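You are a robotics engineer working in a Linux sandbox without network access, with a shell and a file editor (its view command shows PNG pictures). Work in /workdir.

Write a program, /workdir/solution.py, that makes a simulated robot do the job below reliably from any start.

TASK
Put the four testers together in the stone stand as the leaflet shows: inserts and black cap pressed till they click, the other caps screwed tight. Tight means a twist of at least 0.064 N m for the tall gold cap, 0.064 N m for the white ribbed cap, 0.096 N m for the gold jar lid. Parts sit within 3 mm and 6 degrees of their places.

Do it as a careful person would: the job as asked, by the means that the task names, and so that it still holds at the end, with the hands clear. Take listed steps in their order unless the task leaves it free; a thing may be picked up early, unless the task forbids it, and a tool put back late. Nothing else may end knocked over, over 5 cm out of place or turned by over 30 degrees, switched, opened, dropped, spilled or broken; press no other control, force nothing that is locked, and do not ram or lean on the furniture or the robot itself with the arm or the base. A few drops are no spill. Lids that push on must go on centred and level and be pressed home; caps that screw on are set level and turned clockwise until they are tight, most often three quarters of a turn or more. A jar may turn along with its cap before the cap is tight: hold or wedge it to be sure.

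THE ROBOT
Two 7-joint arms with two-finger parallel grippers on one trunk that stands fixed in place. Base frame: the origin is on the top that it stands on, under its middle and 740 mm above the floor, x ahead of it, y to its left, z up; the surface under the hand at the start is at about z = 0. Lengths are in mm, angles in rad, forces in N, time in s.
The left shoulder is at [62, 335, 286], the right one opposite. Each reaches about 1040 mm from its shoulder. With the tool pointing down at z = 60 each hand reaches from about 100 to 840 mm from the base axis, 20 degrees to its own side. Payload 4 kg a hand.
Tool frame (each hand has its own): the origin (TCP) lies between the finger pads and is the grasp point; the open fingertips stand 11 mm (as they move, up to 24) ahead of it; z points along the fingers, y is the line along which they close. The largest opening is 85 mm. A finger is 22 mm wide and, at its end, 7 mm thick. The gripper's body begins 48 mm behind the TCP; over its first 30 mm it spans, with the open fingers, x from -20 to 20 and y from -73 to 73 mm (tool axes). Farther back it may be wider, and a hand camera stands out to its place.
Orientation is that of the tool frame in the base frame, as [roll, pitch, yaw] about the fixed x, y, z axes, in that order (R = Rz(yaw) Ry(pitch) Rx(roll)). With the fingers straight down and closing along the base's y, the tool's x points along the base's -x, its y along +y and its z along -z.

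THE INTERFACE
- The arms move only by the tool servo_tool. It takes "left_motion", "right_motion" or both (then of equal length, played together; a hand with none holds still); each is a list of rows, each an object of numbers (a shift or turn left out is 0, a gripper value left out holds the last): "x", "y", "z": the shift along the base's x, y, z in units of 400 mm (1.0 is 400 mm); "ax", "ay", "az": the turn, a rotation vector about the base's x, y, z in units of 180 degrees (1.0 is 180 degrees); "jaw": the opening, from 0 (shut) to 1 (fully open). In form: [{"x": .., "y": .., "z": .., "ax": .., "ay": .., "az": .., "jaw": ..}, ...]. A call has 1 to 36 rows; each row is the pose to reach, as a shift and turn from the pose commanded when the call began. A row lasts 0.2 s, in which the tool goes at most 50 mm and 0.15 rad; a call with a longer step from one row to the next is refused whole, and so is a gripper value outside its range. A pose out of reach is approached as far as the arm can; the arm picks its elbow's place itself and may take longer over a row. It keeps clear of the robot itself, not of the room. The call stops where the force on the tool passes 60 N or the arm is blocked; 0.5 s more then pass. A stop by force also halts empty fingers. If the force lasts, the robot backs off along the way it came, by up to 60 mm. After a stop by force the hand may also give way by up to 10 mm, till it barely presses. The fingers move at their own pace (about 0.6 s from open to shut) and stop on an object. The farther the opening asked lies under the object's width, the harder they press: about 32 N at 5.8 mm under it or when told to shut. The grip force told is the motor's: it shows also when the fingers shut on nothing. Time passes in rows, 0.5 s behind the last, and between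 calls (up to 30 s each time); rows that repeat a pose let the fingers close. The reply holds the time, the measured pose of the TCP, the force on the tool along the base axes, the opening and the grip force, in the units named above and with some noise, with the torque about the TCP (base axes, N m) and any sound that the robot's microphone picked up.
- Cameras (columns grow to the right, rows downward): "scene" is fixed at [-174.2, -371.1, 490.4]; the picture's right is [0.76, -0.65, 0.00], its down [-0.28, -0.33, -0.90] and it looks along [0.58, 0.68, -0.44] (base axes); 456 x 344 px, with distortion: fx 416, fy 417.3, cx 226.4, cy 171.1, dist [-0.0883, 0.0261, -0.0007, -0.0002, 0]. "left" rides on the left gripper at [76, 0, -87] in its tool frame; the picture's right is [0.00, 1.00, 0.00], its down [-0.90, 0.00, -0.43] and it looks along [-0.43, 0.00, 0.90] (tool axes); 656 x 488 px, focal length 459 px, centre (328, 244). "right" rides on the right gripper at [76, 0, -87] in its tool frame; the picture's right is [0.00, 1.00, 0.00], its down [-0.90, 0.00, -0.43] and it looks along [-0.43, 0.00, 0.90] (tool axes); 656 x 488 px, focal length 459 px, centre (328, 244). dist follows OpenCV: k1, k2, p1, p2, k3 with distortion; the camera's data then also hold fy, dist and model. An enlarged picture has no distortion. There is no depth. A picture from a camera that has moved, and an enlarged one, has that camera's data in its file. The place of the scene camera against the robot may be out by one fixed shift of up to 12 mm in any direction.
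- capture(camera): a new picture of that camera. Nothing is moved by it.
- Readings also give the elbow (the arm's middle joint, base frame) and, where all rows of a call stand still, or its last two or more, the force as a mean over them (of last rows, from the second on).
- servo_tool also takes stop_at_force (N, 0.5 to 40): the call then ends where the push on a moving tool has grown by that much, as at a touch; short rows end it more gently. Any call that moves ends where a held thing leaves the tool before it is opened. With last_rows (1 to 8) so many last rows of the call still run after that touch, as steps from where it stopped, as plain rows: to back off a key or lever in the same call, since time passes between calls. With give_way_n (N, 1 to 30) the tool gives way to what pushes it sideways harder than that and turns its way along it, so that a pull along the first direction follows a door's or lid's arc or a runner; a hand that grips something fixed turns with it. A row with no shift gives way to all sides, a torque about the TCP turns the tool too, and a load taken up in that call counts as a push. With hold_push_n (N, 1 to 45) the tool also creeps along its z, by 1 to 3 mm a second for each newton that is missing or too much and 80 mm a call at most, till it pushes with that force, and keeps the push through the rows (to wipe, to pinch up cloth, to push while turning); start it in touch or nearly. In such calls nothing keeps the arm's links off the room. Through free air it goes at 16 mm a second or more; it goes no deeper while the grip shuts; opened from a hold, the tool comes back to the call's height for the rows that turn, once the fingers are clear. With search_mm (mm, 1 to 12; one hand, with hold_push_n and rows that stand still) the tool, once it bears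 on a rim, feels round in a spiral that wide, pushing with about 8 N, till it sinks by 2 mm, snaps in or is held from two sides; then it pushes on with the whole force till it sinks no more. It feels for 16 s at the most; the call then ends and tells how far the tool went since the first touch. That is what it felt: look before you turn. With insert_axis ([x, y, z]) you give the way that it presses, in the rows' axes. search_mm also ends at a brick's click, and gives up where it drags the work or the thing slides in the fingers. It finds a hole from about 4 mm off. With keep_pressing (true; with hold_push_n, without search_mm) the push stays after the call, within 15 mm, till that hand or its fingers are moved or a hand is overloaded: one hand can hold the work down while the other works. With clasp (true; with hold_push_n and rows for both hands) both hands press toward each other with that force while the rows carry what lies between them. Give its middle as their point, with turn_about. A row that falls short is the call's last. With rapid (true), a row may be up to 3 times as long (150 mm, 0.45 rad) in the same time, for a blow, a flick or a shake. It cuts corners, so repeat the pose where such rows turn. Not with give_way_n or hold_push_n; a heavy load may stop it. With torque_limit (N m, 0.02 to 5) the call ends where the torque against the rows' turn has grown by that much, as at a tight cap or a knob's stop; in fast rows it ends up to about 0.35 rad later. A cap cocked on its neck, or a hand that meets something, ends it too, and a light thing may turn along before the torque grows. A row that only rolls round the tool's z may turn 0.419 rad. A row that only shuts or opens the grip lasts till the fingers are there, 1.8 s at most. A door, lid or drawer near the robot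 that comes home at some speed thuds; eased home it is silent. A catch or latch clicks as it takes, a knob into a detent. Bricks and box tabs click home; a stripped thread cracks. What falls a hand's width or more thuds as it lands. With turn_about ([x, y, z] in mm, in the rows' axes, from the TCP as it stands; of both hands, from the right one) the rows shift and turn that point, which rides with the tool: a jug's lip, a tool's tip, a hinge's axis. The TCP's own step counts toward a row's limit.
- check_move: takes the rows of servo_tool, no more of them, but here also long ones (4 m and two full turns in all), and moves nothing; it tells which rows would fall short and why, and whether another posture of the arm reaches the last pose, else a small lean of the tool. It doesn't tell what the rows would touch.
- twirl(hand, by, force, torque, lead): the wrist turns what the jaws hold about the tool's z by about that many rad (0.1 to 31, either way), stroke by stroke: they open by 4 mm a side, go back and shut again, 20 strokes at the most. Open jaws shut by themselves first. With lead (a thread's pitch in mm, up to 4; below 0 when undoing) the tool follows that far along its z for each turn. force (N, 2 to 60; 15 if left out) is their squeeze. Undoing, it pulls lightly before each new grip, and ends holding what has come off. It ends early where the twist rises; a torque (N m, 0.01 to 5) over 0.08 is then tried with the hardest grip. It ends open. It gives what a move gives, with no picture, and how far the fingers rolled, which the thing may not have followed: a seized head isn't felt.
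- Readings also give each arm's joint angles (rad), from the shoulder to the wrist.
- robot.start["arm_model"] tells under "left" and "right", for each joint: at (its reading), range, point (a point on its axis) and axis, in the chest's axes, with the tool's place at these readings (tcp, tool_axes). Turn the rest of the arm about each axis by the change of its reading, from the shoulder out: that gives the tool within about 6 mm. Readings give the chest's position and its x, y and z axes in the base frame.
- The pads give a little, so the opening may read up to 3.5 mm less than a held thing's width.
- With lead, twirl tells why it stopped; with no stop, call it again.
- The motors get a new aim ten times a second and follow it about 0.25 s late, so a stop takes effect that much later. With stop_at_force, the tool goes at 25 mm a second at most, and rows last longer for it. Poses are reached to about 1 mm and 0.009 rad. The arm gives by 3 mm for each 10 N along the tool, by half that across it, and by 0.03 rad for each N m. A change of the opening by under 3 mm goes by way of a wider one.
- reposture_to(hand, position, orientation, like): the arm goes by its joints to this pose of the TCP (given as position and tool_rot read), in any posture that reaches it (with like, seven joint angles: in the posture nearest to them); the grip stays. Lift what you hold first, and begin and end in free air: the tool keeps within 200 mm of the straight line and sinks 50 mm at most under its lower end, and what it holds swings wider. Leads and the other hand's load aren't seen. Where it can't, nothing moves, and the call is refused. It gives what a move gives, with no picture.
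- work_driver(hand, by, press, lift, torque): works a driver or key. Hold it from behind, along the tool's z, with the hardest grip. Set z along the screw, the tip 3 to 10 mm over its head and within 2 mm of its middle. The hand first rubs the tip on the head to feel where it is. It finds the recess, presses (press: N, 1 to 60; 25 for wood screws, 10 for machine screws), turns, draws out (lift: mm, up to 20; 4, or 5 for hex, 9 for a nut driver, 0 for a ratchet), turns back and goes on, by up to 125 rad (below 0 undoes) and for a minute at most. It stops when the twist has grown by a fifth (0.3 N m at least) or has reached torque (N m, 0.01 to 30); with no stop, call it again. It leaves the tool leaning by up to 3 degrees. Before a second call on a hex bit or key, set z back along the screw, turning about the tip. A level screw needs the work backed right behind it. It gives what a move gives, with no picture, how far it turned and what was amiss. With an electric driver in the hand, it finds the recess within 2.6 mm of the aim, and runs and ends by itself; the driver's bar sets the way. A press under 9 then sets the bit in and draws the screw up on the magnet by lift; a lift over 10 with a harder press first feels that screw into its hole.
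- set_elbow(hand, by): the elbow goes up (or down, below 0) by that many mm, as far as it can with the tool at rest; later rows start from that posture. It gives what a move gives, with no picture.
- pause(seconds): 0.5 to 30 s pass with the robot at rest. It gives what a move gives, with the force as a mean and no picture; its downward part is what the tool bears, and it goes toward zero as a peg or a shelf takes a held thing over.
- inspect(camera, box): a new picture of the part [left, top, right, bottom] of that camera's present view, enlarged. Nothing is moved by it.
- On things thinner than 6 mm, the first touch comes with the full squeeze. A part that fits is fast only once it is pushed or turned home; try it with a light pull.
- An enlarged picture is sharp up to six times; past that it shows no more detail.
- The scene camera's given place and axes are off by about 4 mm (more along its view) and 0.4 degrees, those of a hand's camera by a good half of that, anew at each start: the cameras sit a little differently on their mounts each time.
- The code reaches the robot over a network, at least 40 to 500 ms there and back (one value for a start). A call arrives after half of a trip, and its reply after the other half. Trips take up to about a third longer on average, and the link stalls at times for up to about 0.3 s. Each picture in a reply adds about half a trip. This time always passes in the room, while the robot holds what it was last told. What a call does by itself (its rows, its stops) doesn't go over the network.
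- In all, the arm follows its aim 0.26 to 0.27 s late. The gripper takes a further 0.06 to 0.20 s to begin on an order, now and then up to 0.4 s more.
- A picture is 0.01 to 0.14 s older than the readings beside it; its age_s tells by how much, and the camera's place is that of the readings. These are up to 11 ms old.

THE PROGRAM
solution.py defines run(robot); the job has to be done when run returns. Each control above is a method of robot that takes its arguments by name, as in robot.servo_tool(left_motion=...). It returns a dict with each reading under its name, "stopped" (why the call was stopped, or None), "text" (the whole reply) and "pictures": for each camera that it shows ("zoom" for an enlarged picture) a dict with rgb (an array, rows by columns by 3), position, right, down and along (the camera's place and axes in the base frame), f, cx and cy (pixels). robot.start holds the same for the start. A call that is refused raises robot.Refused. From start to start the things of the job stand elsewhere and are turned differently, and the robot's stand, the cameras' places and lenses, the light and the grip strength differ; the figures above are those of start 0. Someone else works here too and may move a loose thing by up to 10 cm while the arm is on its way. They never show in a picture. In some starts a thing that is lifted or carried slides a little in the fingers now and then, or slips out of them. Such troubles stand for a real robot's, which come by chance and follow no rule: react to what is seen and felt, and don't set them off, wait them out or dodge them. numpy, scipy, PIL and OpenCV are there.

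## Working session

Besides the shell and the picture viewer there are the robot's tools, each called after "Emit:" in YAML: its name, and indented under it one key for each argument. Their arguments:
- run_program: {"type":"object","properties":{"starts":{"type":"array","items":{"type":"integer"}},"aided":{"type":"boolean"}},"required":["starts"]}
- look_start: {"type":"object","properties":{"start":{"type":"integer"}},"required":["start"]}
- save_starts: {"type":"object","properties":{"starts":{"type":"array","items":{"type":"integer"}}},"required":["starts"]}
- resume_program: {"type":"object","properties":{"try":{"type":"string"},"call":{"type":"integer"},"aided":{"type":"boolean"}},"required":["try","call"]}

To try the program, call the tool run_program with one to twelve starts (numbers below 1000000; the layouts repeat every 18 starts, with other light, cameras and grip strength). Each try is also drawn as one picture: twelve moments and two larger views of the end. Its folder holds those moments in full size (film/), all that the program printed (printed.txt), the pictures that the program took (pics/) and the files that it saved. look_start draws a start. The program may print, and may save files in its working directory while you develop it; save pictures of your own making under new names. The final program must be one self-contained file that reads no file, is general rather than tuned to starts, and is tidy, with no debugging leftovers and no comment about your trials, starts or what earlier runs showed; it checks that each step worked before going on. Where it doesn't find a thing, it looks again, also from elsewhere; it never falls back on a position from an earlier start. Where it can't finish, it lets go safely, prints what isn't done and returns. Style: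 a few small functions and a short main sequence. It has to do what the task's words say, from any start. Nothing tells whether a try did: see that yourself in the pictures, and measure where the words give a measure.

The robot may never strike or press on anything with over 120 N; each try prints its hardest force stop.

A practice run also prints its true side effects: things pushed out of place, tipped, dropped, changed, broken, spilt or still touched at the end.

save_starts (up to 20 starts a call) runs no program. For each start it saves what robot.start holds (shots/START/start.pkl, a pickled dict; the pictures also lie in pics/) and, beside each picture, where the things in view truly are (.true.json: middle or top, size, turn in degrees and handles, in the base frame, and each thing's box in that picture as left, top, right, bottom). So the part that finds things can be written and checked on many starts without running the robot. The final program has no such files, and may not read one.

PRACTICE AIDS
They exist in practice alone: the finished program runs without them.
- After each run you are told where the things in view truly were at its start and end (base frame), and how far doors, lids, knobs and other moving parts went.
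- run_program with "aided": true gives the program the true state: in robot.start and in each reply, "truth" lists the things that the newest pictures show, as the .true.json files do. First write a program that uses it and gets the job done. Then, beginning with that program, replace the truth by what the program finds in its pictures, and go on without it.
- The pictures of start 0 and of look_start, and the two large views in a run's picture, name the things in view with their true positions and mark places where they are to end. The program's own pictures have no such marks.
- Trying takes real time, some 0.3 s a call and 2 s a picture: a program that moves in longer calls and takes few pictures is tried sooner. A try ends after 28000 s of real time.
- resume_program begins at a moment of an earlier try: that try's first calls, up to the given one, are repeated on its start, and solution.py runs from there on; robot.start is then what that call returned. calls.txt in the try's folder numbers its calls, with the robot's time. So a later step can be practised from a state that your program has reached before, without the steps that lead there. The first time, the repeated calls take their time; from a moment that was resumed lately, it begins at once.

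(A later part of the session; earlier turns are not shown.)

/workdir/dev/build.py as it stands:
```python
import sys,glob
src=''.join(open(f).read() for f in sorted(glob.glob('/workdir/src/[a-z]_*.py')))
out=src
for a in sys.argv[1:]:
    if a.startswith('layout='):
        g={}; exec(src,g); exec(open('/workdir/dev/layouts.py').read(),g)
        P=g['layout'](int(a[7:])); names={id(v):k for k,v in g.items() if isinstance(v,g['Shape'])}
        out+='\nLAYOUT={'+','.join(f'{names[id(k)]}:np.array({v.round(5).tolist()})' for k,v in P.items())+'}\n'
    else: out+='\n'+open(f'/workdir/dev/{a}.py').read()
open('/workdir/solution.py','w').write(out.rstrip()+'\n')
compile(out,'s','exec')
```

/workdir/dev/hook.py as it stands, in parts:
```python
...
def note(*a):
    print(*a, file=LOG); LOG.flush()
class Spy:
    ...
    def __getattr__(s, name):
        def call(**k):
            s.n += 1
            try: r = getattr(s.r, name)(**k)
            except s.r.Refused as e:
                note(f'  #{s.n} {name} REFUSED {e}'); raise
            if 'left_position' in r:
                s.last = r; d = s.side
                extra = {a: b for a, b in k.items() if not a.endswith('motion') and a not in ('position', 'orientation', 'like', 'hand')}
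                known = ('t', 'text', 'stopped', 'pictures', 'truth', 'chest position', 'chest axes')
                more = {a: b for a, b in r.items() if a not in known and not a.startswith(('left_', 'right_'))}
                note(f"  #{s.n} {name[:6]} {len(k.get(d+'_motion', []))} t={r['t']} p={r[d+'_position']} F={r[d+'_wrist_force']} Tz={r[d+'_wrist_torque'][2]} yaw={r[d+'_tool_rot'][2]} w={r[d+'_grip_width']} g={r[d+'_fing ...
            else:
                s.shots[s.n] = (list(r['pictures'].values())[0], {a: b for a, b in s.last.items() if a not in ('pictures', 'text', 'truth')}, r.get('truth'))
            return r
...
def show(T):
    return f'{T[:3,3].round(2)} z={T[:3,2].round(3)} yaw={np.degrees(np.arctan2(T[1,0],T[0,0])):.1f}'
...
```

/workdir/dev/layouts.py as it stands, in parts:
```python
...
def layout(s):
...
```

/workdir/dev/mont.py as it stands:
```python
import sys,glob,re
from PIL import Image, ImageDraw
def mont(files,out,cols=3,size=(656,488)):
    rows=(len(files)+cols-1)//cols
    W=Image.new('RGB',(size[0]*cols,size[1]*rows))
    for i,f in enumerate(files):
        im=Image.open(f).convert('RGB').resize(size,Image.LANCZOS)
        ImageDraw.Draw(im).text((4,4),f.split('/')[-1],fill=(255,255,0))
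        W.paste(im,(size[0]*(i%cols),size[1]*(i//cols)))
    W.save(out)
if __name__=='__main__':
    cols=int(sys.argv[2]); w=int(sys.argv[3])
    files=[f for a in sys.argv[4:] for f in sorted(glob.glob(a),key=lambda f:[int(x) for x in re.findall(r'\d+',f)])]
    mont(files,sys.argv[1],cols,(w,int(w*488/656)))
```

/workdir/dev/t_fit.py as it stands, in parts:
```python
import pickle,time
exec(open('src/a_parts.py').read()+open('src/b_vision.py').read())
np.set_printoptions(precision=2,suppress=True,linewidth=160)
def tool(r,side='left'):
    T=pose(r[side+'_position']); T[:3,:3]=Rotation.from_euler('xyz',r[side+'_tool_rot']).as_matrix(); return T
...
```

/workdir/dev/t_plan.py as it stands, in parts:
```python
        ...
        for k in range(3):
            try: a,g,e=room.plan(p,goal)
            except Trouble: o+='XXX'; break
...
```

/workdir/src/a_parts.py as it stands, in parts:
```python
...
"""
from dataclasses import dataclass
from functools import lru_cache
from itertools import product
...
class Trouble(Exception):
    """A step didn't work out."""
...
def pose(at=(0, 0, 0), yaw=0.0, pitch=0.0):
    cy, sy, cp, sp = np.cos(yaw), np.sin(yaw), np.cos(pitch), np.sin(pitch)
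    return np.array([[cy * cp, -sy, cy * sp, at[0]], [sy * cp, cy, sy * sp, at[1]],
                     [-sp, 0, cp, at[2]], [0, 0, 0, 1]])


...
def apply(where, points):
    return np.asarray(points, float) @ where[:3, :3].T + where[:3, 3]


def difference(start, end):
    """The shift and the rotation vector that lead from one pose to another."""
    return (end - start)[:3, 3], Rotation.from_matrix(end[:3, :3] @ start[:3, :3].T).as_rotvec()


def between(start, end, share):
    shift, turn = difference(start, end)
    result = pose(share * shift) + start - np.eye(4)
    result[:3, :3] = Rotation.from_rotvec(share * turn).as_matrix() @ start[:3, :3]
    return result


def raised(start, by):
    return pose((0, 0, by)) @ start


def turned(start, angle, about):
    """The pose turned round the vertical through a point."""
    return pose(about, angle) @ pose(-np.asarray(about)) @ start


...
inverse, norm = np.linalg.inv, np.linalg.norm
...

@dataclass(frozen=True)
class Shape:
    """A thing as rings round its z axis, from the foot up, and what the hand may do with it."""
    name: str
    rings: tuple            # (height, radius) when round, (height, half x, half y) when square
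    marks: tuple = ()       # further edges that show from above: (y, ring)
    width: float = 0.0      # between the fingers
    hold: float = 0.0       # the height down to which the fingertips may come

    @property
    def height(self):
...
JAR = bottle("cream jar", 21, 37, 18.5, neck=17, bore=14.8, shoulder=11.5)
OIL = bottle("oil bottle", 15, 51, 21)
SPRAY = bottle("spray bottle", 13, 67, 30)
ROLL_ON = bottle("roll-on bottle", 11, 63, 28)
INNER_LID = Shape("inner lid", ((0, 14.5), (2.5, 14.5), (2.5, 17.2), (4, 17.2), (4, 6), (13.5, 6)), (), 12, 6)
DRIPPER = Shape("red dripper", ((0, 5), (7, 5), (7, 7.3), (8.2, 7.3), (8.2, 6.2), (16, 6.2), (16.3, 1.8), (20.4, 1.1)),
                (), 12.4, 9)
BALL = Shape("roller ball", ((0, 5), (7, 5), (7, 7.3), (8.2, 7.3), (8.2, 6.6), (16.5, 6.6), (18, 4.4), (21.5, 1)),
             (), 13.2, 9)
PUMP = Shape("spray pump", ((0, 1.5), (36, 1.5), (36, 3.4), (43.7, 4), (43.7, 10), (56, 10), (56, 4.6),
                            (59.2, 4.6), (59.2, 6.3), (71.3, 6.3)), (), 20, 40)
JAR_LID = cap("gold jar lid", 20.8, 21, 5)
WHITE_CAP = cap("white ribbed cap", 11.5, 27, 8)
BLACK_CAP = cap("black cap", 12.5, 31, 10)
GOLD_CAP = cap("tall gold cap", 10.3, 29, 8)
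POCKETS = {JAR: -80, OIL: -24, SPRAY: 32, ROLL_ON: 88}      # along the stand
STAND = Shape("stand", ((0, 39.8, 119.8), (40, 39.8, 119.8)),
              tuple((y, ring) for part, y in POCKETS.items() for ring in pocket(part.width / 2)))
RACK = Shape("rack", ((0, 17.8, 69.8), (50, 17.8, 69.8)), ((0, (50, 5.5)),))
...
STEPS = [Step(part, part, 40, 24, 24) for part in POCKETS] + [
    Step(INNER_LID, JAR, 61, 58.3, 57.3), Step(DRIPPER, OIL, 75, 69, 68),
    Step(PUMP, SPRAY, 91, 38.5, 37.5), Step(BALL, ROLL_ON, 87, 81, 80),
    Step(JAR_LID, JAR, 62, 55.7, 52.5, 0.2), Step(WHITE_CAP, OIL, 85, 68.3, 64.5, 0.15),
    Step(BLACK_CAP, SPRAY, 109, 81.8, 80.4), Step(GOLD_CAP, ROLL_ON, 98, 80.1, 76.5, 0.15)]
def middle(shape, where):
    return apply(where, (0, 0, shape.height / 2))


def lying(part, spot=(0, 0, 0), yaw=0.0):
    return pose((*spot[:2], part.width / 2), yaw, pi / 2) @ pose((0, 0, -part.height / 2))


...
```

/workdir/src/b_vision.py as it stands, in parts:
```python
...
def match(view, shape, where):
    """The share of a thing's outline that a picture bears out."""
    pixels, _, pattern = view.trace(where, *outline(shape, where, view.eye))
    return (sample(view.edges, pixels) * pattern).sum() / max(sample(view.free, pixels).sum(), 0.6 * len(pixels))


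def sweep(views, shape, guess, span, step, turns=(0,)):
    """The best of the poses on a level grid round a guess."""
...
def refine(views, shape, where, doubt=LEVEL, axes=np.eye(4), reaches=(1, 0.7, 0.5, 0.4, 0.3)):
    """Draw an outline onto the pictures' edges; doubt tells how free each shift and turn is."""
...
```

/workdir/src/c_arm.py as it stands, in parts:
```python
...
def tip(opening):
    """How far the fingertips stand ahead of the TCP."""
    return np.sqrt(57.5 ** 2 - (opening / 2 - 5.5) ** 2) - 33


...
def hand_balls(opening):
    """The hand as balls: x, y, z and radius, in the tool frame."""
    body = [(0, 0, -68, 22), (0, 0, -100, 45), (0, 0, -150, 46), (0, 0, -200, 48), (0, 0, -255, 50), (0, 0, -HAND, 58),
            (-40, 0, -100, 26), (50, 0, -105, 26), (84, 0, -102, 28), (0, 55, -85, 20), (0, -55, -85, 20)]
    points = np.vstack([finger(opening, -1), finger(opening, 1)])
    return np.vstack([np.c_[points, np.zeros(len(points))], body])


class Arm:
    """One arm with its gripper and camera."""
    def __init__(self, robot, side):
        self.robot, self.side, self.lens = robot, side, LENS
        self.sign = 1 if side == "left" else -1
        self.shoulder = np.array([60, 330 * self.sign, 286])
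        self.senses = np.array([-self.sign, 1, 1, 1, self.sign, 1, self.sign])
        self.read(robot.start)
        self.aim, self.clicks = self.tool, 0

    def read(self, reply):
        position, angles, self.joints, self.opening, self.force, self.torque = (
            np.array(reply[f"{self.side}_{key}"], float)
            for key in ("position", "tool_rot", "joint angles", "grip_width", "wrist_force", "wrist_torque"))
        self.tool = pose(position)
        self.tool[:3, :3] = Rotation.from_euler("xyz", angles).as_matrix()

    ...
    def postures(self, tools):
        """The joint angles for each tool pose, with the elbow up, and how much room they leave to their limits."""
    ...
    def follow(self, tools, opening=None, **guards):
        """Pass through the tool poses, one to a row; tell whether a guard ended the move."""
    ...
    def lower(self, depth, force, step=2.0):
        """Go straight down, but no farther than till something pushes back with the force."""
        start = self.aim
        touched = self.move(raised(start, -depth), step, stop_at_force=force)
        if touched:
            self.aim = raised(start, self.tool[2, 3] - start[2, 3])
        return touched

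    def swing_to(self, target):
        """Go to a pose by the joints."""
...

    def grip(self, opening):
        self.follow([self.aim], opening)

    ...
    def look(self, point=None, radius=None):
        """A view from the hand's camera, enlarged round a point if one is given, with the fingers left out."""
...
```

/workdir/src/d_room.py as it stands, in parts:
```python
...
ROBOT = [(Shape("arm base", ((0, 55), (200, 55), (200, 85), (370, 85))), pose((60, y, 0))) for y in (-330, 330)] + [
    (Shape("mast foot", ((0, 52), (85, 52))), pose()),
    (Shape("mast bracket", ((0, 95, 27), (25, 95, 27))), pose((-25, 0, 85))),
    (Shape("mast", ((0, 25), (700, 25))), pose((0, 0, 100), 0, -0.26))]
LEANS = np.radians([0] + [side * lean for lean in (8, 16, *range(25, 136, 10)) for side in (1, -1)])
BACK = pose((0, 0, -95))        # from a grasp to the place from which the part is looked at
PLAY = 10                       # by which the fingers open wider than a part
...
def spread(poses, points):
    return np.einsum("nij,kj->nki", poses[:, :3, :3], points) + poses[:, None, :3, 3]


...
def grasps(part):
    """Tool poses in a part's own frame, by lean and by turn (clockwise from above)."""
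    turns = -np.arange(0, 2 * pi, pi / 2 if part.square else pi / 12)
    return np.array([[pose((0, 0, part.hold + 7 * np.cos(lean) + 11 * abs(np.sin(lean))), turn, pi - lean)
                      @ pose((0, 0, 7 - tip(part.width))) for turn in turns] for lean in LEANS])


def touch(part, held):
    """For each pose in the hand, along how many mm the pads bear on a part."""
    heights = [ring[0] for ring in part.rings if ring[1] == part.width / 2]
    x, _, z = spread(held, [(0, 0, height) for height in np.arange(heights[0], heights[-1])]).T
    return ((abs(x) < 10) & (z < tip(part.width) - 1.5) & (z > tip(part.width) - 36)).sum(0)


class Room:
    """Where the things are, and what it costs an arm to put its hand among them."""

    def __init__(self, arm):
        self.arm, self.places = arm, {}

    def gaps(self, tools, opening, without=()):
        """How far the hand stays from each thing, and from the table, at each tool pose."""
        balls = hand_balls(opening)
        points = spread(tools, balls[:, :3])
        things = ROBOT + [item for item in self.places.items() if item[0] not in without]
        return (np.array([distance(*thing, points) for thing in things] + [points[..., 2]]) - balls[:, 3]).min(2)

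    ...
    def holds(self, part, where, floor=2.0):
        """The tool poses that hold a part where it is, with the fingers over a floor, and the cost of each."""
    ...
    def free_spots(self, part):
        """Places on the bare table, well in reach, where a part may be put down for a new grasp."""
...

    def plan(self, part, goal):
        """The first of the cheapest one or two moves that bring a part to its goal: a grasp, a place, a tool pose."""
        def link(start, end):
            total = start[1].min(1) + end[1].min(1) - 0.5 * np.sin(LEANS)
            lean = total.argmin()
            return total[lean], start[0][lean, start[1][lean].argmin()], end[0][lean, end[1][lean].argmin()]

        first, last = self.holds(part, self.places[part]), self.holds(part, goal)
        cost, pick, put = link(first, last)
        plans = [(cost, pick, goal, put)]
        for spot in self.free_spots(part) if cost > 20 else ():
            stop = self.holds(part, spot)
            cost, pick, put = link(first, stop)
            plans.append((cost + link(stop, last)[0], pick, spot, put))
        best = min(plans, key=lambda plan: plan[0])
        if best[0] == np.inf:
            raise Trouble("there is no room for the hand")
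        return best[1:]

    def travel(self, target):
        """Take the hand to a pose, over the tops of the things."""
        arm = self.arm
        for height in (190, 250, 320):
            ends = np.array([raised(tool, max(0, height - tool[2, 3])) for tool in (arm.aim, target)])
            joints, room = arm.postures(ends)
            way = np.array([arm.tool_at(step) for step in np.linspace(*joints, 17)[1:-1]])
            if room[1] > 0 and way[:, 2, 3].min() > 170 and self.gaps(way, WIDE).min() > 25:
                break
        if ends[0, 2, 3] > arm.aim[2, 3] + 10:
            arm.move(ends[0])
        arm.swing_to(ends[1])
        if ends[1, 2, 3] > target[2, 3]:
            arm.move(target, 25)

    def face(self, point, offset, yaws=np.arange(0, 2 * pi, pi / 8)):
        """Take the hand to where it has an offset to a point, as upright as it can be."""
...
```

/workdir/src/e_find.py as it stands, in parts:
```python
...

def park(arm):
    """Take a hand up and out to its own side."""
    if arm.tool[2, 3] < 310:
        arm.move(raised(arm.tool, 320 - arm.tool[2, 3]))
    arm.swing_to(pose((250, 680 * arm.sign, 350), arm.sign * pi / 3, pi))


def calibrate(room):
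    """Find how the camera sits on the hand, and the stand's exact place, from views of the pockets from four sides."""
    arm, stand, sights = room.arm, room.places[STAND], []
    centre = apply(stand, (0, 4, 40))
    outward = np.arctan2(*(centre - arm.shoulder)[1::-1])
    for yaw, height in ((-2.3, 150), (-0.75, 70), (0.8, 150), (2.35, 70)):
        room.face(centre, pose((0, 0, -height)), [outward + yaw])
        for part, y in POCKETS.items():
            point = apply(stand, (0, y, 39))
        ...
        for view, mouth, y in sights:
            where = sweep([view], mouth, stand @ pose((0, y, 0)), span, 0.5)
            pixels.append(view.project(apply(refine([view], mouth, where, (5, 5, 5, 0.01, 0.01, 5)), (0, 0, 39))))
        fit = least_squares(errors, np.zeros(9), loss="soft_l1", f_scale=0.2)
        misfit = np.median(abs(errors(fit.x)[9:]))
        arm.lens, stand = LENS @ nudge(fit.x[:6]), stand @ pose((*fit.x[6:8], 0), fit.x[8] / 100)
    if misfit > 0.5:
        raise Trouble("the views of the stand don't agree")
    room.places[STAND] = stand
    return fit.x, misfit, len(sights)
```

```bash
cd /workdir; export OMP_NUM_THREADS=1
python3 - <<'E'
s=open('src/d_room.py').read()
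s=s.replace('''    heights = [ring[0] for ring in part.rings if ring[1] == part.width / 2]
    x, _, z = spread(held, [(0, 0, height) for height in np.arange(heights[0], heights[-1])]).T
    return ((abs(x) < 10) & (z < tip(part.width) - 1.5) & (z > tip(part.width) - 36)).sum(0)''','''    heights = [ring[0] for ring in part.rings if ring[1] == part.width / 2]
    lines = [(0, 0)] + list(product((-6, 6), repeat=2)) * part.square
    x, _, z = np.array([spread(held, [(*line, up) for up in np.arange(heights[0], heights[-1])]) for line in lines]).T
    return ((abs(x) < 10) & (z < tip(part.width) - 1.5) & (z > tip(part.width) - 36)).any(2).sum(0)''')
open('src/d_room.py','w').write(s)
E
cat > dev/t_plan2.py <<'E'
import glob,time
exec(''.join(open(f).read() for f in sorted(glob.glob('src/[a-d]_*.py'))))
exec(open('dev/layouts.py').read())
np.set_printoptions(precision=1,suppress=True,linewidth=200)
class R: start=pickle.load(open('shots/0/start.pkl','rb'))
arm=Arm(R,'left')
room=Room(arm); room.places=P=layout(11)
for b,y in POCKETS.items(): P[b]=P[STAND]@pose((0,y,24))
del P[DRIPPER]; P.pop(INNER_LID,0)
part=PUMP; where=P[PUMP]
every = where @ grasps(part); tools = every.reshape(-1, 4, 4)
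sh=(2 - spread(tools, hand_balls(part.width + PLAY)[:48, :3])[..., 2].min(1)).clip(0); tools[:, 2, 3] +=sh
slope, bearing = np.arccos(-tools[:, 2, 2].clip(-1, 1)), touch(part, inverse(tools) @ where)
names=[s.name for s,_ in ROBOT]+[k.name for k in P if k is not PUMP]+['table']
for i in np.where((slope<1.2)&(abs(tools[:,2,1])<.4))[0]:
    ways=np.array([tools[i],tools[i]@BACK,raised(tools[i],60)])
    r=arm.postures(ways)[1]; g=room.gaps(ways,30,(PUMP,)).min(1)
    if r.min()>0: print(np.degrees(LEANS[i//24]).round(),i%24,'shift',sh[i].round(1),'b',bearing[i],r,[(names[k],int(g[k])) for k in np.where(g[:-1]<8)[0]])
E
python3 dev/t_plan2.py
```

```text
-25.0 13 shift 9.9 b 5 [0.1 0.  0.1] [('arm base', -4)]
-35.0 13 shift 9.9 b 4 [0.1 0.1 0. ] [('arm base', -2)]
115.0 1 shift 7.8 b 1 [0.3 0.8 0.4] [('spray bottle', -19)]
-115.0 13 shift 7.8 b 1 [0.3 0.4 0.4] [('spray bottle', -5)]
125.0 0 shift 3.5 b 6 [0.3 0.8 0.4] [('roll-on bottle', -9), ('spray bottle', -14), ('stand', -4)]
125.0 1 shift 8.8 b 0 [0.5 0.9 0.7] [('roll-on bottle', 2), ('spray bottle', -26), ('oil bottle', 5), ('stand', -1)]
125.0 23 shift 8.8 b 0 [0.2 0.7 0.2] [('roll-on bottle', -19), ('spray bottle', 2), ('stand', -1)]
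-125.0 11 shift 8.8 b 0 [0.2 0.  0.1] [('arm base', -7), ('roll-on bottle', -7), ('spray bottle', 1)]
-125.0 13 shift 8.8 b 0 [0.2 0.3 0.3] [('spray bottle', -25), ('oil bottle', 5)]
135.0 0 shift 4.3 b 3 [0.6 0.8 0.7] [('roll-on bottle', -7), ('spray bottle', -21), ('oil bottle', 1), ('stand', -28)]
135.0 1 shift 9.6 b 0 [0.7 0.7 0.9] [('roll-on bottle', 0), ('spray bottle', -28), ('oil bottle', -12), ('stand', -24)]
135.0 23 shift 9.6 b 0 [0.6 0.8 0.6] [('roll-on bottle', -20), ('spray bottle', -8), ('stand', -24)]
-135.0 13 shift 9.6 b 0 [0.2 0.2 0.2] [('spray bottle', -28), ('oil bottle', -12), ('stand', 6)]
```

```bash
cd /workdir; export OMP_NUM_THREADS=1
python3 - <<'E'
s=open('src/d_room.py').read()
s=s.replace('''    def __init__(self, arm):
        self.arm, self.places = arm, {}
''','''    def __init__(self, robot):
        self.arm, self.idle, self.places = Arm(robot, "left"), Arm(robot, "right"), {}

    @contextmanager
    def other_arm(self):
        self.arm, self.idle = self.idle, self.arm
        try:
            yield
        finally:
            self.arm, self.idle = self.idle, self.arm
''')
a=s.index('    def plan('); b=s.index('    def travel(')
s=s[:a]+'''    def plan(self, part, goal):
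        """The cheapest next move that brings a part to its goal, if need be by way of a spot on the table."""
        def link(start, end, place):
            total = start[1].min(1) + end[1].min(1) - 0.5 * np.sin(LEANS)
            lean = total.argmin()
            return total[lean], Move(self.arm, *(tools[lean, cost[lean].argmin()] for tools, cost in (start, end)), place)

        first, last = self.holds(part, self.places[part]), self.holds(part, goal)
        plans = [link(first, last, goal)]
        for spot in self.free_spots(part) if plans[0][0] > 20 else ():
            stop = self.holds(part, spot)
            onward = link(stop, last, goal)[0]
            if onward < np.inf or part is not PUMP:
                cost, move = link(first, stop, spot)
                if cost > 20:
                    with self.other_arm():
                        far, other = link(self.holds(part, self.places[part]), self.holds(part, spot), spot)
                    plans.append((far + min(onward, 50) + 20, other))
                plans.append((cost + min(onward, 50), move))
        cost, move = min(plans, key=lambda plan: plan[0])
        if cost == np.inf:
            raise Trouble("there is no room for the hand")
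        return move

'''+s[b:]
s=s.replace('''class Room:''','''@dataclass
class Move:
    """The arm that moves a part, its tool poses as it picks it up and puts it down, and where the part is then."""
    arm: Arm
    pick: np.ndarray
    put: np.ndarray
    place: np.ndarray


class Room:''')
s=s.replace('''            ends = np.array([raised(tool, max(0, height - tool[2, 3])) for tool in (arm.aim, target)])
''','''            height = max(height, min(320, max(arm.aim[2, 3], target[2, 3])))
            ends = np.array([raised(tool, max(0, height - tool[2, 3])) for tool in (arm.aim, target)])
''')
s=s.replace('''        arm = self.arm
        for height in (190''','''        arm = self.arm
        self.idle.park()
        for height in (190''')
open('src/d_room.py','w').write(s)
s=open('src/a_parts.py').read()
s=s.replace("from dataclasses import dataclass\n","from contextlib import contextmanager\nfrom dataclasses import dataclass\n")
open('src/a_parts.py','w').write(s)
s=open('src/c_arm.py').read()
s=s.replace('''    def grip(self, opening):''','''    def park(self):
        """Take the hand up and out to its own side, unless it's there."""
        tools = np.array([pose((250, 660 * self.sign, 350), yaw, pi) for yaw in np.arange(0, 2 * pi, 0.3)])
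        if norm(difference(self.aim, tools[0])[0]) > 20:
            self.move(raised(self.aim, max(0, 330 - self.aim[2, 3])))
            joints, room = self.postures(tools)
            self.swing_to(tools[(abs(joints - self.joints).max(1) + 9 * (room < 0.2)).argmin()])

    def grip(self, opening):''')
s=s.replace("self.aim, self.clicks = self.tool, 0","self.aim, self.clicks, self.sight_error = self.tool, 0, 7.0")
open('src/c_arm.py','w').write(s)
s=open('src/e_find.py').read()
a=s.index('def park('); b=s.index('def calibrate(')
s=s[:a]+'''def overhead(room, point, height):
    """A view of a spot on the table from above."""
    room.face((*point[:2], 0), pose((0, 0, -height), pi / 2) @ inverse(room.arm.lens))
    return room.arm.look()


def survey(room, shift=0.0):
    """Views from above of the table all round the stand."""
    ways = [[(x + shift, y + shift, 0) for y in (-200, -10, 180)[::(-1) ** i]] for i, x in enumerate((-130, 10, 150))]
    views = []
    for point in np.vstack(ways) + room.places[STAND][:3, 3]:
        try:
            views.append(overhead(room, point, 430))
        except Trouble:
            continue
    return views


'''+s[b:]
s=s.replace('''    room.places[STAND] = stand
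''','''    room.places[STAND], arm.sight_error = stand, 0.0
''')
s+='''def look_at(room, part):
    """Check that a part is where it's thought to be, and correct its place."""
    known = room.places[part]
    view = room.arm.look(middle(part, known), (part.height + part.width) / 2 + 8)
    turns = (-0.05, 0, 0.05) if part.square or known[2, 2] < 0.5 else (0,)
    seen = refine([view], part, sweep([view], part, known, 7, 0.5, turns))
    if match(view, part, seen) < 0.35:
        del room.places[part]
        raise Trouble("it isn't where it should be")
    if norm(middle(part, seen) - middle(part, known)) > room.arm.sight_error:
        room.places[part] = seen
    return room.places[part] @ inverse(known)


'''
open('src/e_find.py','w').write(s)
E
cat > src/f_work.py <<'E'
# ---------------------------------------------------------------- handling

def close_in(room, part, tool):
    """Look at a part from close by and bring the open fingers round it; tell how far it stood from its known place."""
    arm = room.arm
    room.travel(tool @ BACK)
    arm.grip(part.width + PLAY)
    correction = look_at(room, part)
    arm.move(correction @ tool @ between(pose(), BACK, 0.5), 20)
    if arm.move(correction @ tool, 5, stop_at_force=5):
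        raise Trouble("the fingers met something")
    return correction


def squeeze(arm, part):
    arm.grip(0)
    if abs(arm.opening - part.width) > 2.5:
        raise Trouble("the fingers didn't get hold of it")


def let_go(arm, part):
    arm.grip(part.width + PLAY)
    arm.move(arm.aim @ BACK, 25)


def in_hand(arm, part, held):
    """How a part lies in the fingers now."""
    view = arm.look(middle(part, arm.tool @ held), (part.height + part.width) / 2 + 8)
    return held


def carry(room, step, move):
    """Pick a part up and set it down, on its tester or at a spot on the table."""
    arm, part = room.arm, step.part
    place = move.put @ inverse(move.pick) @ room.places[part]
    place[:3, 3] = move.place[:3, 3]
    close_in(room, part, move.pick)
    squeeze(arm, part)
    held = inverse(arm.tool) @ room.places.pop(part)
    held[1, 3] -= apply(held, (0, 0, part.hold))[1]
    arm.move(raised(arm.aim, 60), 10)
    final = on_tester(room, step, place)
    above = step.meets - step.rests if final else 0
    room.travel(raised(place, above + 25) @ inverse(held))
    held = in_hand(arm, part, held)
    arm.move(raised(place, above + 5) @ inverse(held), 4)
    arm.lower(above + 8, 6 if final else 3, 3)
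    if final and (arm.tool @ held)[2, 3] > step.rests + 2:
        arm.follow([arm.aim] * 3, hold_push_n=9, search_mm=4, insert_axis=[0, 0, -1])
        if (arm.tool @ held)[2, 3] > step.rests + 2.5:
            raise Trouble("it didn't go in")
    room.places[part] = place
    let_go(arm, part)
    look_at(room, part)


def seat(room, step):
    return room.places[STAND] @ pose((0, POCKETS[step.tester], step.rests))


def on_tester(room, step, where):
    return norm(middle(step.part, where) - middle(step.part, seat(room, step))) < 4.5 and where[2, 2] > 0.99


def upper_holds(room, step):
    return room.holds(step.part, room.places[step.part], 24 + step.tester.height - 5)


def press(room, step):
    """Push an insert or cap down till it clicks."""
    arm = room.arm
    tools, cost = upper_holds(room, step)
    close_in(room, step.part, tools.reshape(-1, 4, 4)[cost.argmin()])
    squeeze(arm, step.part)
    arm.lower(14, 22, 1)
    let_go(arm, step.part)


def screw(room, step):
    """Turn a cap clockwise, stroke by stroke, till it's tight."""
    arm, cap = room.arm, step.part
    tools, cost = upper_holds(room, step)
    worth = [(np.sum(1 / np.cumsum(np.roll(cost[lean], -turn)[:11]).clip(1) ** 0.01) - 0.2 * cost[lean].min(), lean, turn)
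             for lean in range(len(LEANS)) for turn in range(24)]
    _, lean, turn = max(worth)
    length = np.isfinite(np.cumsum(np.roll(cost[lean], -turn)[:11])).sum() - 1
    if length < 2:
        raise Trouble("there is no room to turn it")
    start = close_in(room, cap, tools[lean, turn]) @ tools[lean, turn]
    axis, total, stops = room.places[cap][:3, 3], 0.0, 0
    angles = np.linspace(0, length * pi / 12, 2 * length + 2)[1:]
    while stops < 2:
        if total > 16:
            raise Trouble("it doesn't get tight")
        squeeze(arm, cap)
        stopped = arm.follow([raised(turned(start, -angle, axis), -0.4 * angle) for angle in angles], torque_limit=step.twist)
        angle = -difference(start, arm.tool)[1][2]
        total, stops = total + angle, (stops + 1 if angle < 0.4 else 1) * stopped
        start = raised(start, -0.4 * angle * (total < 9))
        arm.grip(cap.width + PLAY)
        arm.follow([turned(start, -back, axis) for back in np.linspace(angle, 0, int(abs(angle) / 0.13) + 2)[1:]])
    arm.move(arm.aim @ BACK, 25)


def do_step(room, step):
    for _ in range(4):
        if step.part not in room.places:
            find(room, step.part)
        if on_tester(room, step, room.places[step.part]):
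            break
        move = room.plan(step.part, seat(room, step))
        with room.other_arm() if move.arm is room.idle else nullcontext():
            carry(room, step, move)
    if step.twist:
        screw(room, step)
    elif step.part is not step.tester:
        press(room, step)


E
sed -i 's/from contextlib import contextmanager/from contextlib import contextmanager, nullcontext/' src/a_parts.py
cat > dev/exp3.py <<'E'
NAMES={'square cream jar':JAR,'square oil bottle':OIL,'square spray bottle':SPRAY,'square roll-on bottle':ROLL_ON,'inner lid':INNER_LID,'red dripper':DRIPPER,'roller ball':BALL,'spray pump':PUMP,'gold jar lid':JAR_LID,'white ribbed cap':WHITE_CAP,'black spray cap':BLACK_CAP,'tall gold cap':GOLD_CAP}
def truth(robot, since=0):
    return {t['name']: t for n, s in robot.shots.items() if n >= since for t in s[2] or ()}
def true_pose(t):
    sh = NAMES[t['name']]; x, y, z = t['centre']; yaw = np.radians(t['yaw'])
    if t['tilt'] > 60:
        return lying(sh, (x, y), yaw - pi / 2)
    return pose((x, y, t['foot_top_z'][0]), yaw)
def tell(robot, part):
    t = {NAMES.get(k): v for k, v in truth(robot, robot.n).items()}.get(part)
    return t and (t['centre'], t['yaw'], t['tilt'], t['foot_top_z'])
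def find(room, part):
    robot = room.arm.robot; n = robot.n; survey(room)
    t = {NAMES.get(k): v for k, v in truth(robot, n).items()}.get(part); note('REFOUND', t)
    if t is None: raise Trouble('not found')
    if t['tilt'] > 10 and part is not PUMP: raise Trouble('lying')
    room.places[part] = true_pose(t)
_look_at, _in_hand = look_at, in_hand
TAGS = {}
def look_at(room, part):
    known = room.places[part]; robot = room.arm.robot
    try: return _look_at(room, part)
    finally:
        w = room.places.get(part); TAGS[robot.n] = ('look', part.name, known, room.arm.lens, room.arm.side)
        note('LOOK', part.name, middle(part, known), None if w is None else middle(part, w) - middle(part, known), tell(robot, part))
def in_hand(arm, part, held):
    r = _in_hand(arm, part, held); TAGS[arm.robot.n] = ('hand', part.name, held, arm.lens, arm.side)
    t = tell(arm.robot, part)
    note('HAND', part.name, t and (t[0] - middle(part, arm.tool @ held)) @ arm.tool[:3, :3], t); return r
def main(robot):
    room = Room(robot); arm = room.arm; P = room.places
    overhead(room, (300, 330), 620); TAGS[robot.n] = ('high',)
    t = truth(robot)['stone tester stand']; P[STAND] = pose((*t['centre'][:2], 0)); P[RACK] = P[STAND] @ pose((125, 35, 0))
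    P[Shape('leaf',((0,2,210),(330,2,210)))]=P[STAND]@pose((271,0,0),0,.64)
    P[Shape('cup',((0,24,26),(100,24,26)))]=P[STAND]@pose((-10,-310,0))
    P[Shape('far',((0,300,100),(180,300,100)))]=P[STAND]@pose((0,-450,0))
    P[Shape('near',((0,300,100),(50,300,100)))]=P[STAND]@pose((0,430,0))
    n = robot.n; survey(room); TAGS.update({k: ('survey',) for k in robot.shots if k > n})
    P.update({NAMES[k]: true_pose(t) for k, t in truth(robot, n).items() if k in NAMES})
    n = robot.n; note('CAL', calibrate(room), show(P[STAND])); TAGS.update({k: ('cal', arm.lens) for k in robot.shots if k > n})
    failed = set()
    for step in STEPS:
        if step.tester in failed: continue
        for attempt in range(3):
            note('STEP', step.part.name, robot.last['t']); clicks = arm.clicks
            try:
                do_step(room, step); note('DONE', step.part.name, arm.clicks - clicks); break
            except Trouble as e:
                note('TROUBLE', step.part.name, e); print('TROUBLE', step.part.name, e)
                for a in (arm, room.idle):
                    if a.aim[2, 3] < 200:
                        try: a.grip(step.part.width + PLAY); a.move(raised(a.aim, 80))
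                        except Trouble as e: note('again', e)
                P.pop(step.part, None)
        else: failed.add(step.tester)
    arm.park()
def run(robot):
    spy = Spy(robot)
    try: main(spy)
    finally: pickle.dump((spy.shots, TAGS), open('shots.pkl', 'wb'))
E
python3 - <<'E'
s=open('/workdir/dev/hook.py').read()
s=s.replace("s.last = r; d = s.side","s.last = r; d = k.get('hand', 'right' if 'right_motion' in k else 'left')")
s=s.replace("""{name[:6]} {len""","""{d[0]} {name[:6]} {len""")
s=s.replace("*[l for l in r['text'].split('\\n') if l.startswith('heard')], {a: b for a, b in more.items() if 'allow' not in a} or '')","{a: b for a, b in more.items() if 'allow' not in a and not a.startswith('stopped')} or '')")
s=s.replace("(r['stopped'] or '')[:70]","(r['stopped'] or '').replace('the force on the tool changed by as much as was asked', 'FORCE').split('; the commanded')[0][:150]")
open('/workdir/dev/hook.py','w').write(s)
s=open('/workdir/dev/t_plan.py').read()
s=s.replace("arm=Arm(R,'left')\n","").replace("Room(arm)","Room(R)").replace("a,g,e=room.plan(p,goal)","m=room.plan(p,goal); a,g,e=m.pick,m.place,m.put; o+='R'*(m.arm is room.idle)")
open('/workdir/dev/t_plan.py','w').write(s)
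E
python3 dev/t_plan.py; python3 dev/build.py hook exp3; df -h /workdir | tail -1
```

```text
 0 0 25 8 8 0 0 25/65 8 8 8 16 8  t 5.5
 1 25 8 8 8 0 0 -- 0 0 8 16 8  t 5.1
 2 8 8 8 8 0 0 16/5>45/45 0 25 16 0 8  t 7.3
 3 16 16 8 0 25 8 5/5>35/55 0 16 8 8 35  t 6.7
 4 0 16 35 16 0 0 16/5>25/65 8 0 8 8 8  t 7.8
 5 25 8 8 35 8 0 15/15>35/55 0 8 8 0 25  t 8.1
 6 0 8 8 8 0 0 35/35>35/55 0 0 8 0 8  t 8.0
 7 16 8 25 16 0 0 35/55 8 8 8 8 8  t 4.9
 8 8 35 16 8 0 0 5/5>35/55 8 8 25 8 8  t 6.9
 9 0 16 16 8 16 0 15/15>35/55 8 8 -- 8 8  t 5.7
10 0 8 -- 16 0 0 25/65 0 25 8 8 8  t 4.6
11 0 16 16 8 0 0 R16/5>25/65 8 8 -- 8 8  t 7.9
12 8 8 8 8 0 0 45/45 0 0 8 0 35  t 5.2
13 25 8 16 16 8 0 -- 8 8 35 8 8  t 4.4
14 0 8 8 25 8 0 35/55 8 25 16 45 8  t 4.2
15 0 25 8 8 0 0 56/35 0 16 0 0 8  t 5.2
16 25 8 8 8 0 0 45/45 0 16 8 0 16  t 4.9
17 0 8 16 8 45 0 25/65 8 25 8 8 8  t 4.4
/dev/vda        252G  1.8G   80G   3% /
```

Emit:
run_program:
  starts: [20,21,29]
  aided: true

```text
start 20: the program crashed; ended at 6 s after 2 calls; force stops 0; side effects: none; picture: runs/010_start20/film.png
truly, at the start (base frame, mm): square roll-on bottle middle [145.0, 640.0, 32.0], turned -174.0 degrees; square spray bottle middle [332.0, 746.0, 34.0], turned -97.0 degrees; square oil bottle middle [430.0, 772.0, 26.0], turned -124.0 degrees; square cream jar middle [24.0, 654.0, 19.0], turned 82.0 degrees; roller ball middle [401.0, 613.0, 54.0], turned -90.0 degrees; tall gold cap middle [459.0, 575.0, 15.0], turned 41.0 degrees; spray pump middle [348.0, 438.0, 10.0], turned -175.0 degrees; black spray cap middle [500.0, 450.0, 16.0], turned 52.0 degrees; red dripper middle [401.0, 517.0, 53.0], turned -90.0 degrees; white ribbed cap middle [188.0, 537.0, 14.0], turned 27.0 degrees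; inner lid middle [418.0, 702.0, 7.0], turned 159.0 degrees; gold jar lid middle [201.0, 359.0, 11.0], turned -180.0 degrees; left post wall middle [278.0, 51.0, 90.0], turned -90.0 degrees; right post wall middle [278.0, 15.0, 90.0], turned -90.0 degrees; pocket divider middle [446.0, 44.0, 42.0], turned -90.0 degrees; pocket front middle [401.0, 44.0, 32.0], turned -90.0 degrees
truly, at the end (base frame, mm): square roll-on bottle middle [145.0, 640.0, 32.0], turned -174.0 degrees; square spray bottle middle [332.0, 746.0, 34.0], turned -97.0 degrees; square oil bottle middle [430.0, 772.0, 26.0], turned -124.0 degrees; square cream jar middle [24.0, 654.0, 19.0], turned 82.0 degrees; roller ball middle [401.0, 613.0, 54.0], turned -90.0 degrees; tall gold cap middle [459.0, 575.0, 15.0], turned 41.0 degrees; spray pump middle [348.0, 438.0, 10.0], turned -175.0 degrees; black spray cap middle [500.0, 450.0, 16.0], turned 52.0 degrees; red dripper middle [401.0, 517.0, 53.0], turned -90.0 degrees; white ribbed cap middle [188.0, 537.0, 14.0], turned 27.0 degrees; inner lid middle [418.0, 702.0, 7.0], turned 159.0 degrees; gold jar lid middle [201.0, 359.0, 11.0], turned -180.0 degrees; folded teal t-shirt middle [181.0, 990.0, 31.0], turned -89.0 degrees; folded teal t-shirt middle [186.0, 997.0, 10.0], turned -91.0 degrees; stone tester stand middle [276.0, 530.0, 20.0], turned -90.0 degrees; teal t-shirt middle [445.0, 1004.0, 18.0]
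Traceback (most recent call last):
  File "solution.py", line 908, in run
    try: main(spy)
         ~~~~^^^^^
  File "solution.py", line 881, in main
    overhead(room, (300, 330), 620); TAGS[robot.n] = ('high',)
    ~~~~~~~~^^^^^^^^^^^^^^^^^^^^^^^
  File "solution.py", line 631, in overhead
    room.face((*point[:2], 0), pose((0, 0, -height), pi / 2) @ inverse(room.arm.lens))
    ~~~~~~~~~^^^^^^^^^^^^^^^^^^^^^^^^^^^^^^^^^^^^^^^^^^^^^^^^^^^^^^^^^^^^^^^^^^^^^^^^^
  File "solution.py", line 624, in face
    self.travel(tools[cost.argmin()])
    ~~~~~~~~~~~^^^^^^^^^^^^^^^^^^^^^^
  File "solution.py", line 602, in travel
    self.idle.park()
    ~~~~~~~~~~~~~~^^
  File "solution.py", line 439, in park
    self.swing_to(tools[(abs(joints - self.joints).max(1) + 9 * (room < 0.2)).argmin()])
    ~~~~~~~~~~~~~^^^^^^^^^^^^^^^^^^^^^^^^^^^^^^^^^^^^^^^^^^^^^^^^^^^^^^^^^^^^^^^^^^^^^^^
  File "solution.py", line 431, in swing_to
    raise Trouble(f"the arm didn't get to its place ({stopped})")
<run_path>.Trouble: the arm didn't get to its place (stopped (right hand): the arm was blocked; the commanded pose is now the measured one)

start 21: the program crashed; ended at 12 s after 5 calls; force stops 0; side effects: none; picture: runs/010_start21/film.png
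truly, at the start (base frame, mm): square roll-on bottle middle [467.0, 434.0, 32.0], turned -59.0 degrees; square spray bottle middle [391.0, 721.0, 34.0], turned 150.0 degrees; square oil bottle middle [300.0, 454.0, 26.0], turned -90.0 degrees; square cream jar middle [78.0, 656.0, 19.0], turned -49.0 degrees; roller ball middle [351.0, 563.0, 54.0], turned -90.0 degrees; tall gold cap middle [43.0, 432.0, 15.0], turned -58.0 degrees; spray pump middle [332.0, 242.0, 10.0], turned -78.0 degrees; black spray cap middle [428.0, 598.0, 16.0], turned -3.0 degrees; red dripper middle [351.0, 467.0, 53.0], turned -90.0 degrees; white ribbed cap middle [302.0, 577.0, 14.0], turned -36.0 degrees; inner lid middle [211.0, 288.0, 7.0], turned -91.0 degrees; gold jar lid middle [434.0, 367.0, 11.0], turned 55.0 degrees; pocket divider middle [396.0, -6.0, 42.0], turned -90.0 degrees; pocket divider middle [396.0, 90.0, 42.0], turned 90.0 degrees; arched mirror middle [440.0, 42.0, 43.0], turned -90.0 degrees; pocket front middle [351.0, -6.0, 32.0], turned -90.0 degrees
truly, at the end (base frame, mm): square roll-on bottle middle [467.0, 434.0, 32.0], turned -59.0 degrees; square spray bottle middle [391.0, 721.0, 34.0], turned 150.0 degrees; square oil bottle middle [300.0, 454.0, 26.0], turned -90.0 degrees; square cream jar middle [78.0, 656.0, 19.0], turned -49.0 degrees; roller ball middle [351.0, 563.0, 54.0], turned -90.0 degrees; tall gold cap middle [43.0, 432.0, 15.0], turned -58.0 degrees; spray pump middle [332.0, 242.0, 10.0], turned -78.0 degrees; black spray cap middle [428.0, 598.0, 16.0], turned -3.0 degrees; red dripper middle [351.0, 467.0, 53.0], turned -90.0 degrees; white ribbed cap middle [302.0, 577.0, 14.0], turned -36.0 degrees; inner lid middle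 [211.0, 288.0, 7.0], turned -91.0 degrees; gold jar lid middle [434.0, 367.0, 11.0], turned 55.0 degrees
Traceback (most recent call last):
  File "solution.py", line 908, in run
    try: main(spy)
         ~~~~^^^^^
  File "solution.py", line 882, in main
    t = truth(robot)['stone tester stand']; P[STAND] = pose((*t['centre'][:2], 0)); P[RACK] = P[STAND] @ pose((125, 35, 0))
        ~~~~~~~~~~~~^^^^^^^^^^^^^^^^^^^^^^
KeyError: 'stone tester stand'

start 29: the program crashed; ended at 13 s after 5 calls; force stops 0; side effects: none; picture: runs/010_start29/film.png
truly, at the start (base frame, mm): square roll-on bottle middle [488.0, 388.0, 32.0], turned 56.0 degrees; square spray bottle middle [276.0, 439.0, 34.0], turned -2.0 degrees; square oil bottle middle [180.0, 190.0, 26.0], turned 78.0 degrees; square cream jar middle [419.0, 408.0, 19.0], turned 6.0 degrees; roller ball middle [401.0, 313.0, 54.0], turned -90.0 degrees; tall gold cap middle [488.0, 247.0, 15.0], turned -139.0 degrees; spray pump middle [177.0, 252.0, 10.0], turned -73.0 degrees; black spray cap middle [451.0, 164.0, 16.0], turned 45.0 degrees; red dripper middle [401.0, 217.0, 53.0], turned -90.0 degrees; inner lid middle [295.0, 29.0, 7.0], turned -114.0 degrees; gold jar lid middle [396.0, 54.0, 11.0], turned -86.0 degrees; tester leaflet middle [626.0, 189.0, 133.0], turned -89.0 degrees; teal t-shirt middle [445.0, 704.0, 18.0]; yellow basket middle [436.0, 705.0, 23.0], turned 90.0 degrees; pocket divider middle [446.0, -160.0, 42.0], turned 90.0 degrees; brush cup middle [266.0, -80.0, 50.0], turned -85.0 degrees
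truly, at the end (base frame, mm): square roll-on bottle middle [488.0, 388.0, 32.0], turned 56.0 degrees; square spray bottle middle [276.0, 439.0, 34.0], turned -2.0 degrees; square oil bottle middle [180.0, 190.0, 26.0], turned 78.0 degrees; square cream jar middle [419.0, 408.0, 19.0], turned 6.0 degrees; roller ball middle [401.0, 313.0, 54.0], turned -90.0 degrees; tall gold cap middle [488.0, 247.0, 15.0], turned -139.0 degrees; spray pump middle [177.0, 252.0, 10.0], turned -73.0 degrees; black spray cap middle [451.0, 164.0, 16.0], turned 45.0 degrees; red dripper middle [401.0, 217.0, 53.0], turned -90.0 degrees; white ribbed cap middle [85.0, 135.0, 14.0], turned 89.0 degrees; inner lid middle [295.0, 29.0, 7.0], turned -114.0 degrees; gold jar lid middle [396.0, 54.0, 11.0], turned -86.0 degrees
Traceback (most recent call last):
  File "solution.py", line 908, in run
    try: main(spy)
         ~~~~^^^^^
  File "solution.py", line 882, in main
    t = truth(robot)['stone tester stand']; P[STAND] = pose((*t['centre'][:2], 0)); P[RACK] = P[STAND] @ pose((125, 35, 0))
        ~~~~~~~~~~~~^^^^^^^^^^^^^^^^^^^^^^
KeyError: 'stone tester stand'
```

```bash
cd /workdir; cat runs/010_start2[01]/log.txt | cut -c1-200; ls runs/010_start20/film runs/010_start21/pics; python3 dev/mont.py tmp/a.png 4 490 'runs/010_start20/film/0[0]*' 'runs/010_start20/film/1*' 'runs/010_start21/pics/00[1-9]*.png' 'runs/010_start29/pics/00[1-9]*.png' 'runs/010_start20/pics/000*.png'; python3 - <<'E'
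import pickle
for s in (20,21):
  pass
d=pickle.load(open('/workdir/runs/010_start21/shots.pkl','rb'))[0]
print([t['name'] for t in list(d.values())[0][2]])
d=pickle.load(open('/workdir/shots/2/start.pkl','rb')); print(d['right_position'],d['right_joint angles'])
E
```

```text
  #1 r servo_ 1 t=1.1 p=[374.0, 39.5, 346.1] F=[-0.4, 0.4, -1.4] Tz=0.03 yaw=-3.141 w=85.1 g=0.0   
  #2 r repost 0 t=6.3 p=[353.5, -576.3, 355.7] F=[-12.8, 7.1, -6.6] Tz=0.05 yaw=-0.026 w=82.0 g=0.1  stopped (right hand): the arm was blocked {'the right forearm leant on something, up to 40 N': '', 
  #1 r servo_ 2 t=1.1 p=[375.6, 30.7, 330.5] F=[-0.1, 0.0, -0.2] Tz=-0.01 yaw=-3.142 w=85.2 g=0.1   
  #2 r repost 0 t=6.6 p=[284.3, -630.3, 356.3] F=[18.7, 37.2, 9.4] Tz=0.62 yaw=-0.408 w=79.3 g=0.1   
  #3 l servo_ 1 t=7.4 p=[211.4, 781.3, 320.1] F=[-0.4, 0.8, 0.2] Tz=-0.03 yaw=3.141 w=85.0 g=0.1   
  #4 l repost 0 t=11.7 p=[270.9, 318.7, 508.4] F=[0.7, -0.3, -0.3] Tz=-0.01 yaw=0.393 w=85.0 g=0.0   
runs/010_start20/film:
00_0s.png
01_0s.png
02_0s.png
03_6s.png
04_6s.png
05_6s.png
06_6s.png
07_6s.png
08_6s.png
09_6s.png
10_6s.png
11_6s.png

runs/010_start21/pics:
000_left.json
000_left.png
000_right.json
000_right.png
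000_scene.json
000_scene.png
006_left.json
006_left.png
['square roll-on bottle', 'square spray bottle', 'square oil bottle', 'square cream jar', 'roller ball', 'tall gold cap', 'spray pump', 'black spray cap', 'red dripper', 'white ribbed cap', 'inner lid', 'gold jar lid']
[375.1, 30.9, 350.0] [0.852, 0.401, 0.005, 1.211, -0.002, 1.527, 2.293]
```

View /workdir/tmp/a.png

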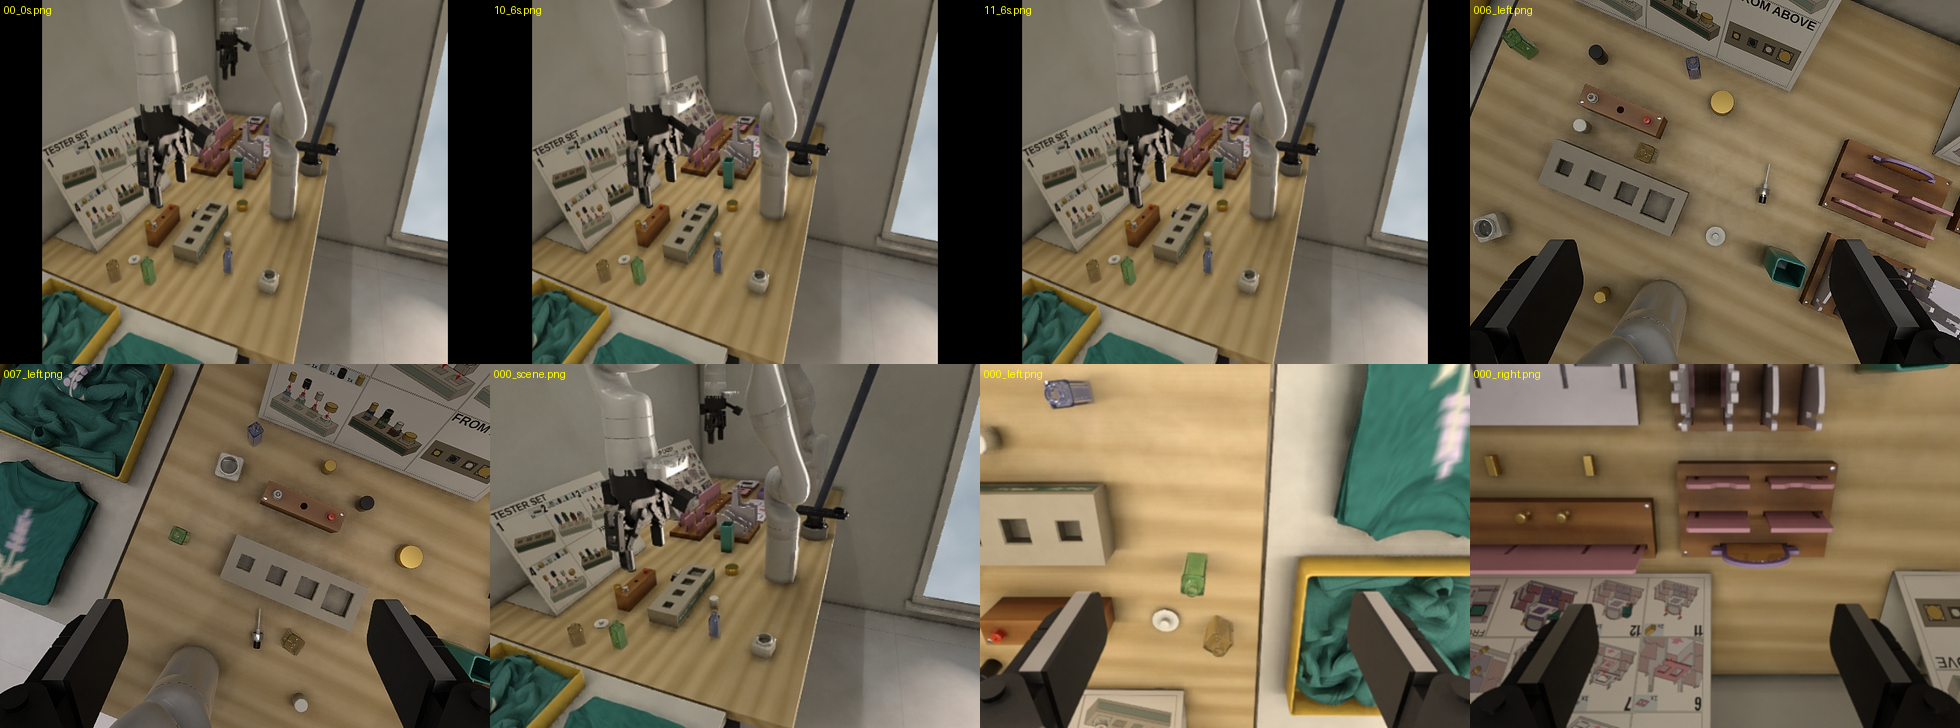

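```bash
cd /workdir; export OMP_NUM_THREADS=1
python3 - <<'E'
s=open('src/c_arm.py').read()
s=s.replace('''        """Take the hand up and out to its own side, unless it's there."""
        tools = np.array([pose((250, 660 * self.sign, 350), yaw, pi) for yaw in np.arange(0, 2 * pi, 0.3)])
        if norm(difference(self.aim, tools[0])[0]) > 20:
''','''        """Take the hand up beside its own shoulder, unless it's there."""
        tools = np.array([pose(self.rest, yaw, pi) for yaw in np.arange(0, 2 * pi, 0.3)])
        if norm(self.aim[:3, 3] - self.rest) > 20:
''')
s=s.replace('''        self.shoulder = np.array([60, 330 * self.sign, 286])
''','''        self.shoulder, self.rest = np.array([(60, 330 * self.sign, 286), (240, 440 * self.sign, 470)])
''')
s=s.replace("9 * (room < 0.2)","9 * (room < 0.05)")
open('src/c_arm.py','w').write(s)
s=open('src/d_room.py').read()
s=s.replace('''LEANS =''','''PARKED_HAND = Shape("parked hand", ((-20, 115), (150, 115), (150, 70), (400, 70)))
LEANS =''',1)
s=s.replace('''        things = ROBOT + [item for item in self.places.items() if item[0] not in without]
        return''','''        things = ROBOT + [(PARKED_HAND, pose(self.idle.rest))] + [
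            item for item in self.places.items() if item[0] not in without]
        return''')
open('src/d_room.py','w').write(s)
s=open('dev/exp3.py').read()
s=s.replace("t = truth(robot)['stone tester stand']; P[STAND] = pose((*t['centre'][:2], 0));","t = truth(robot)['red dripper']; P[STAND] = pose((t['centre'][0] - 125, t['centre'][1] + 13, 0));")
open('dev/exp3.py','w').write(s)
E
python3 dev/t_plan.py | grep -E 'R|X'; python3 dev/build.py hook exp3
```

```text
11 0 16 16 8 0 0 R16/5>25/65 8 8 -- 8 8  t 7.6
```

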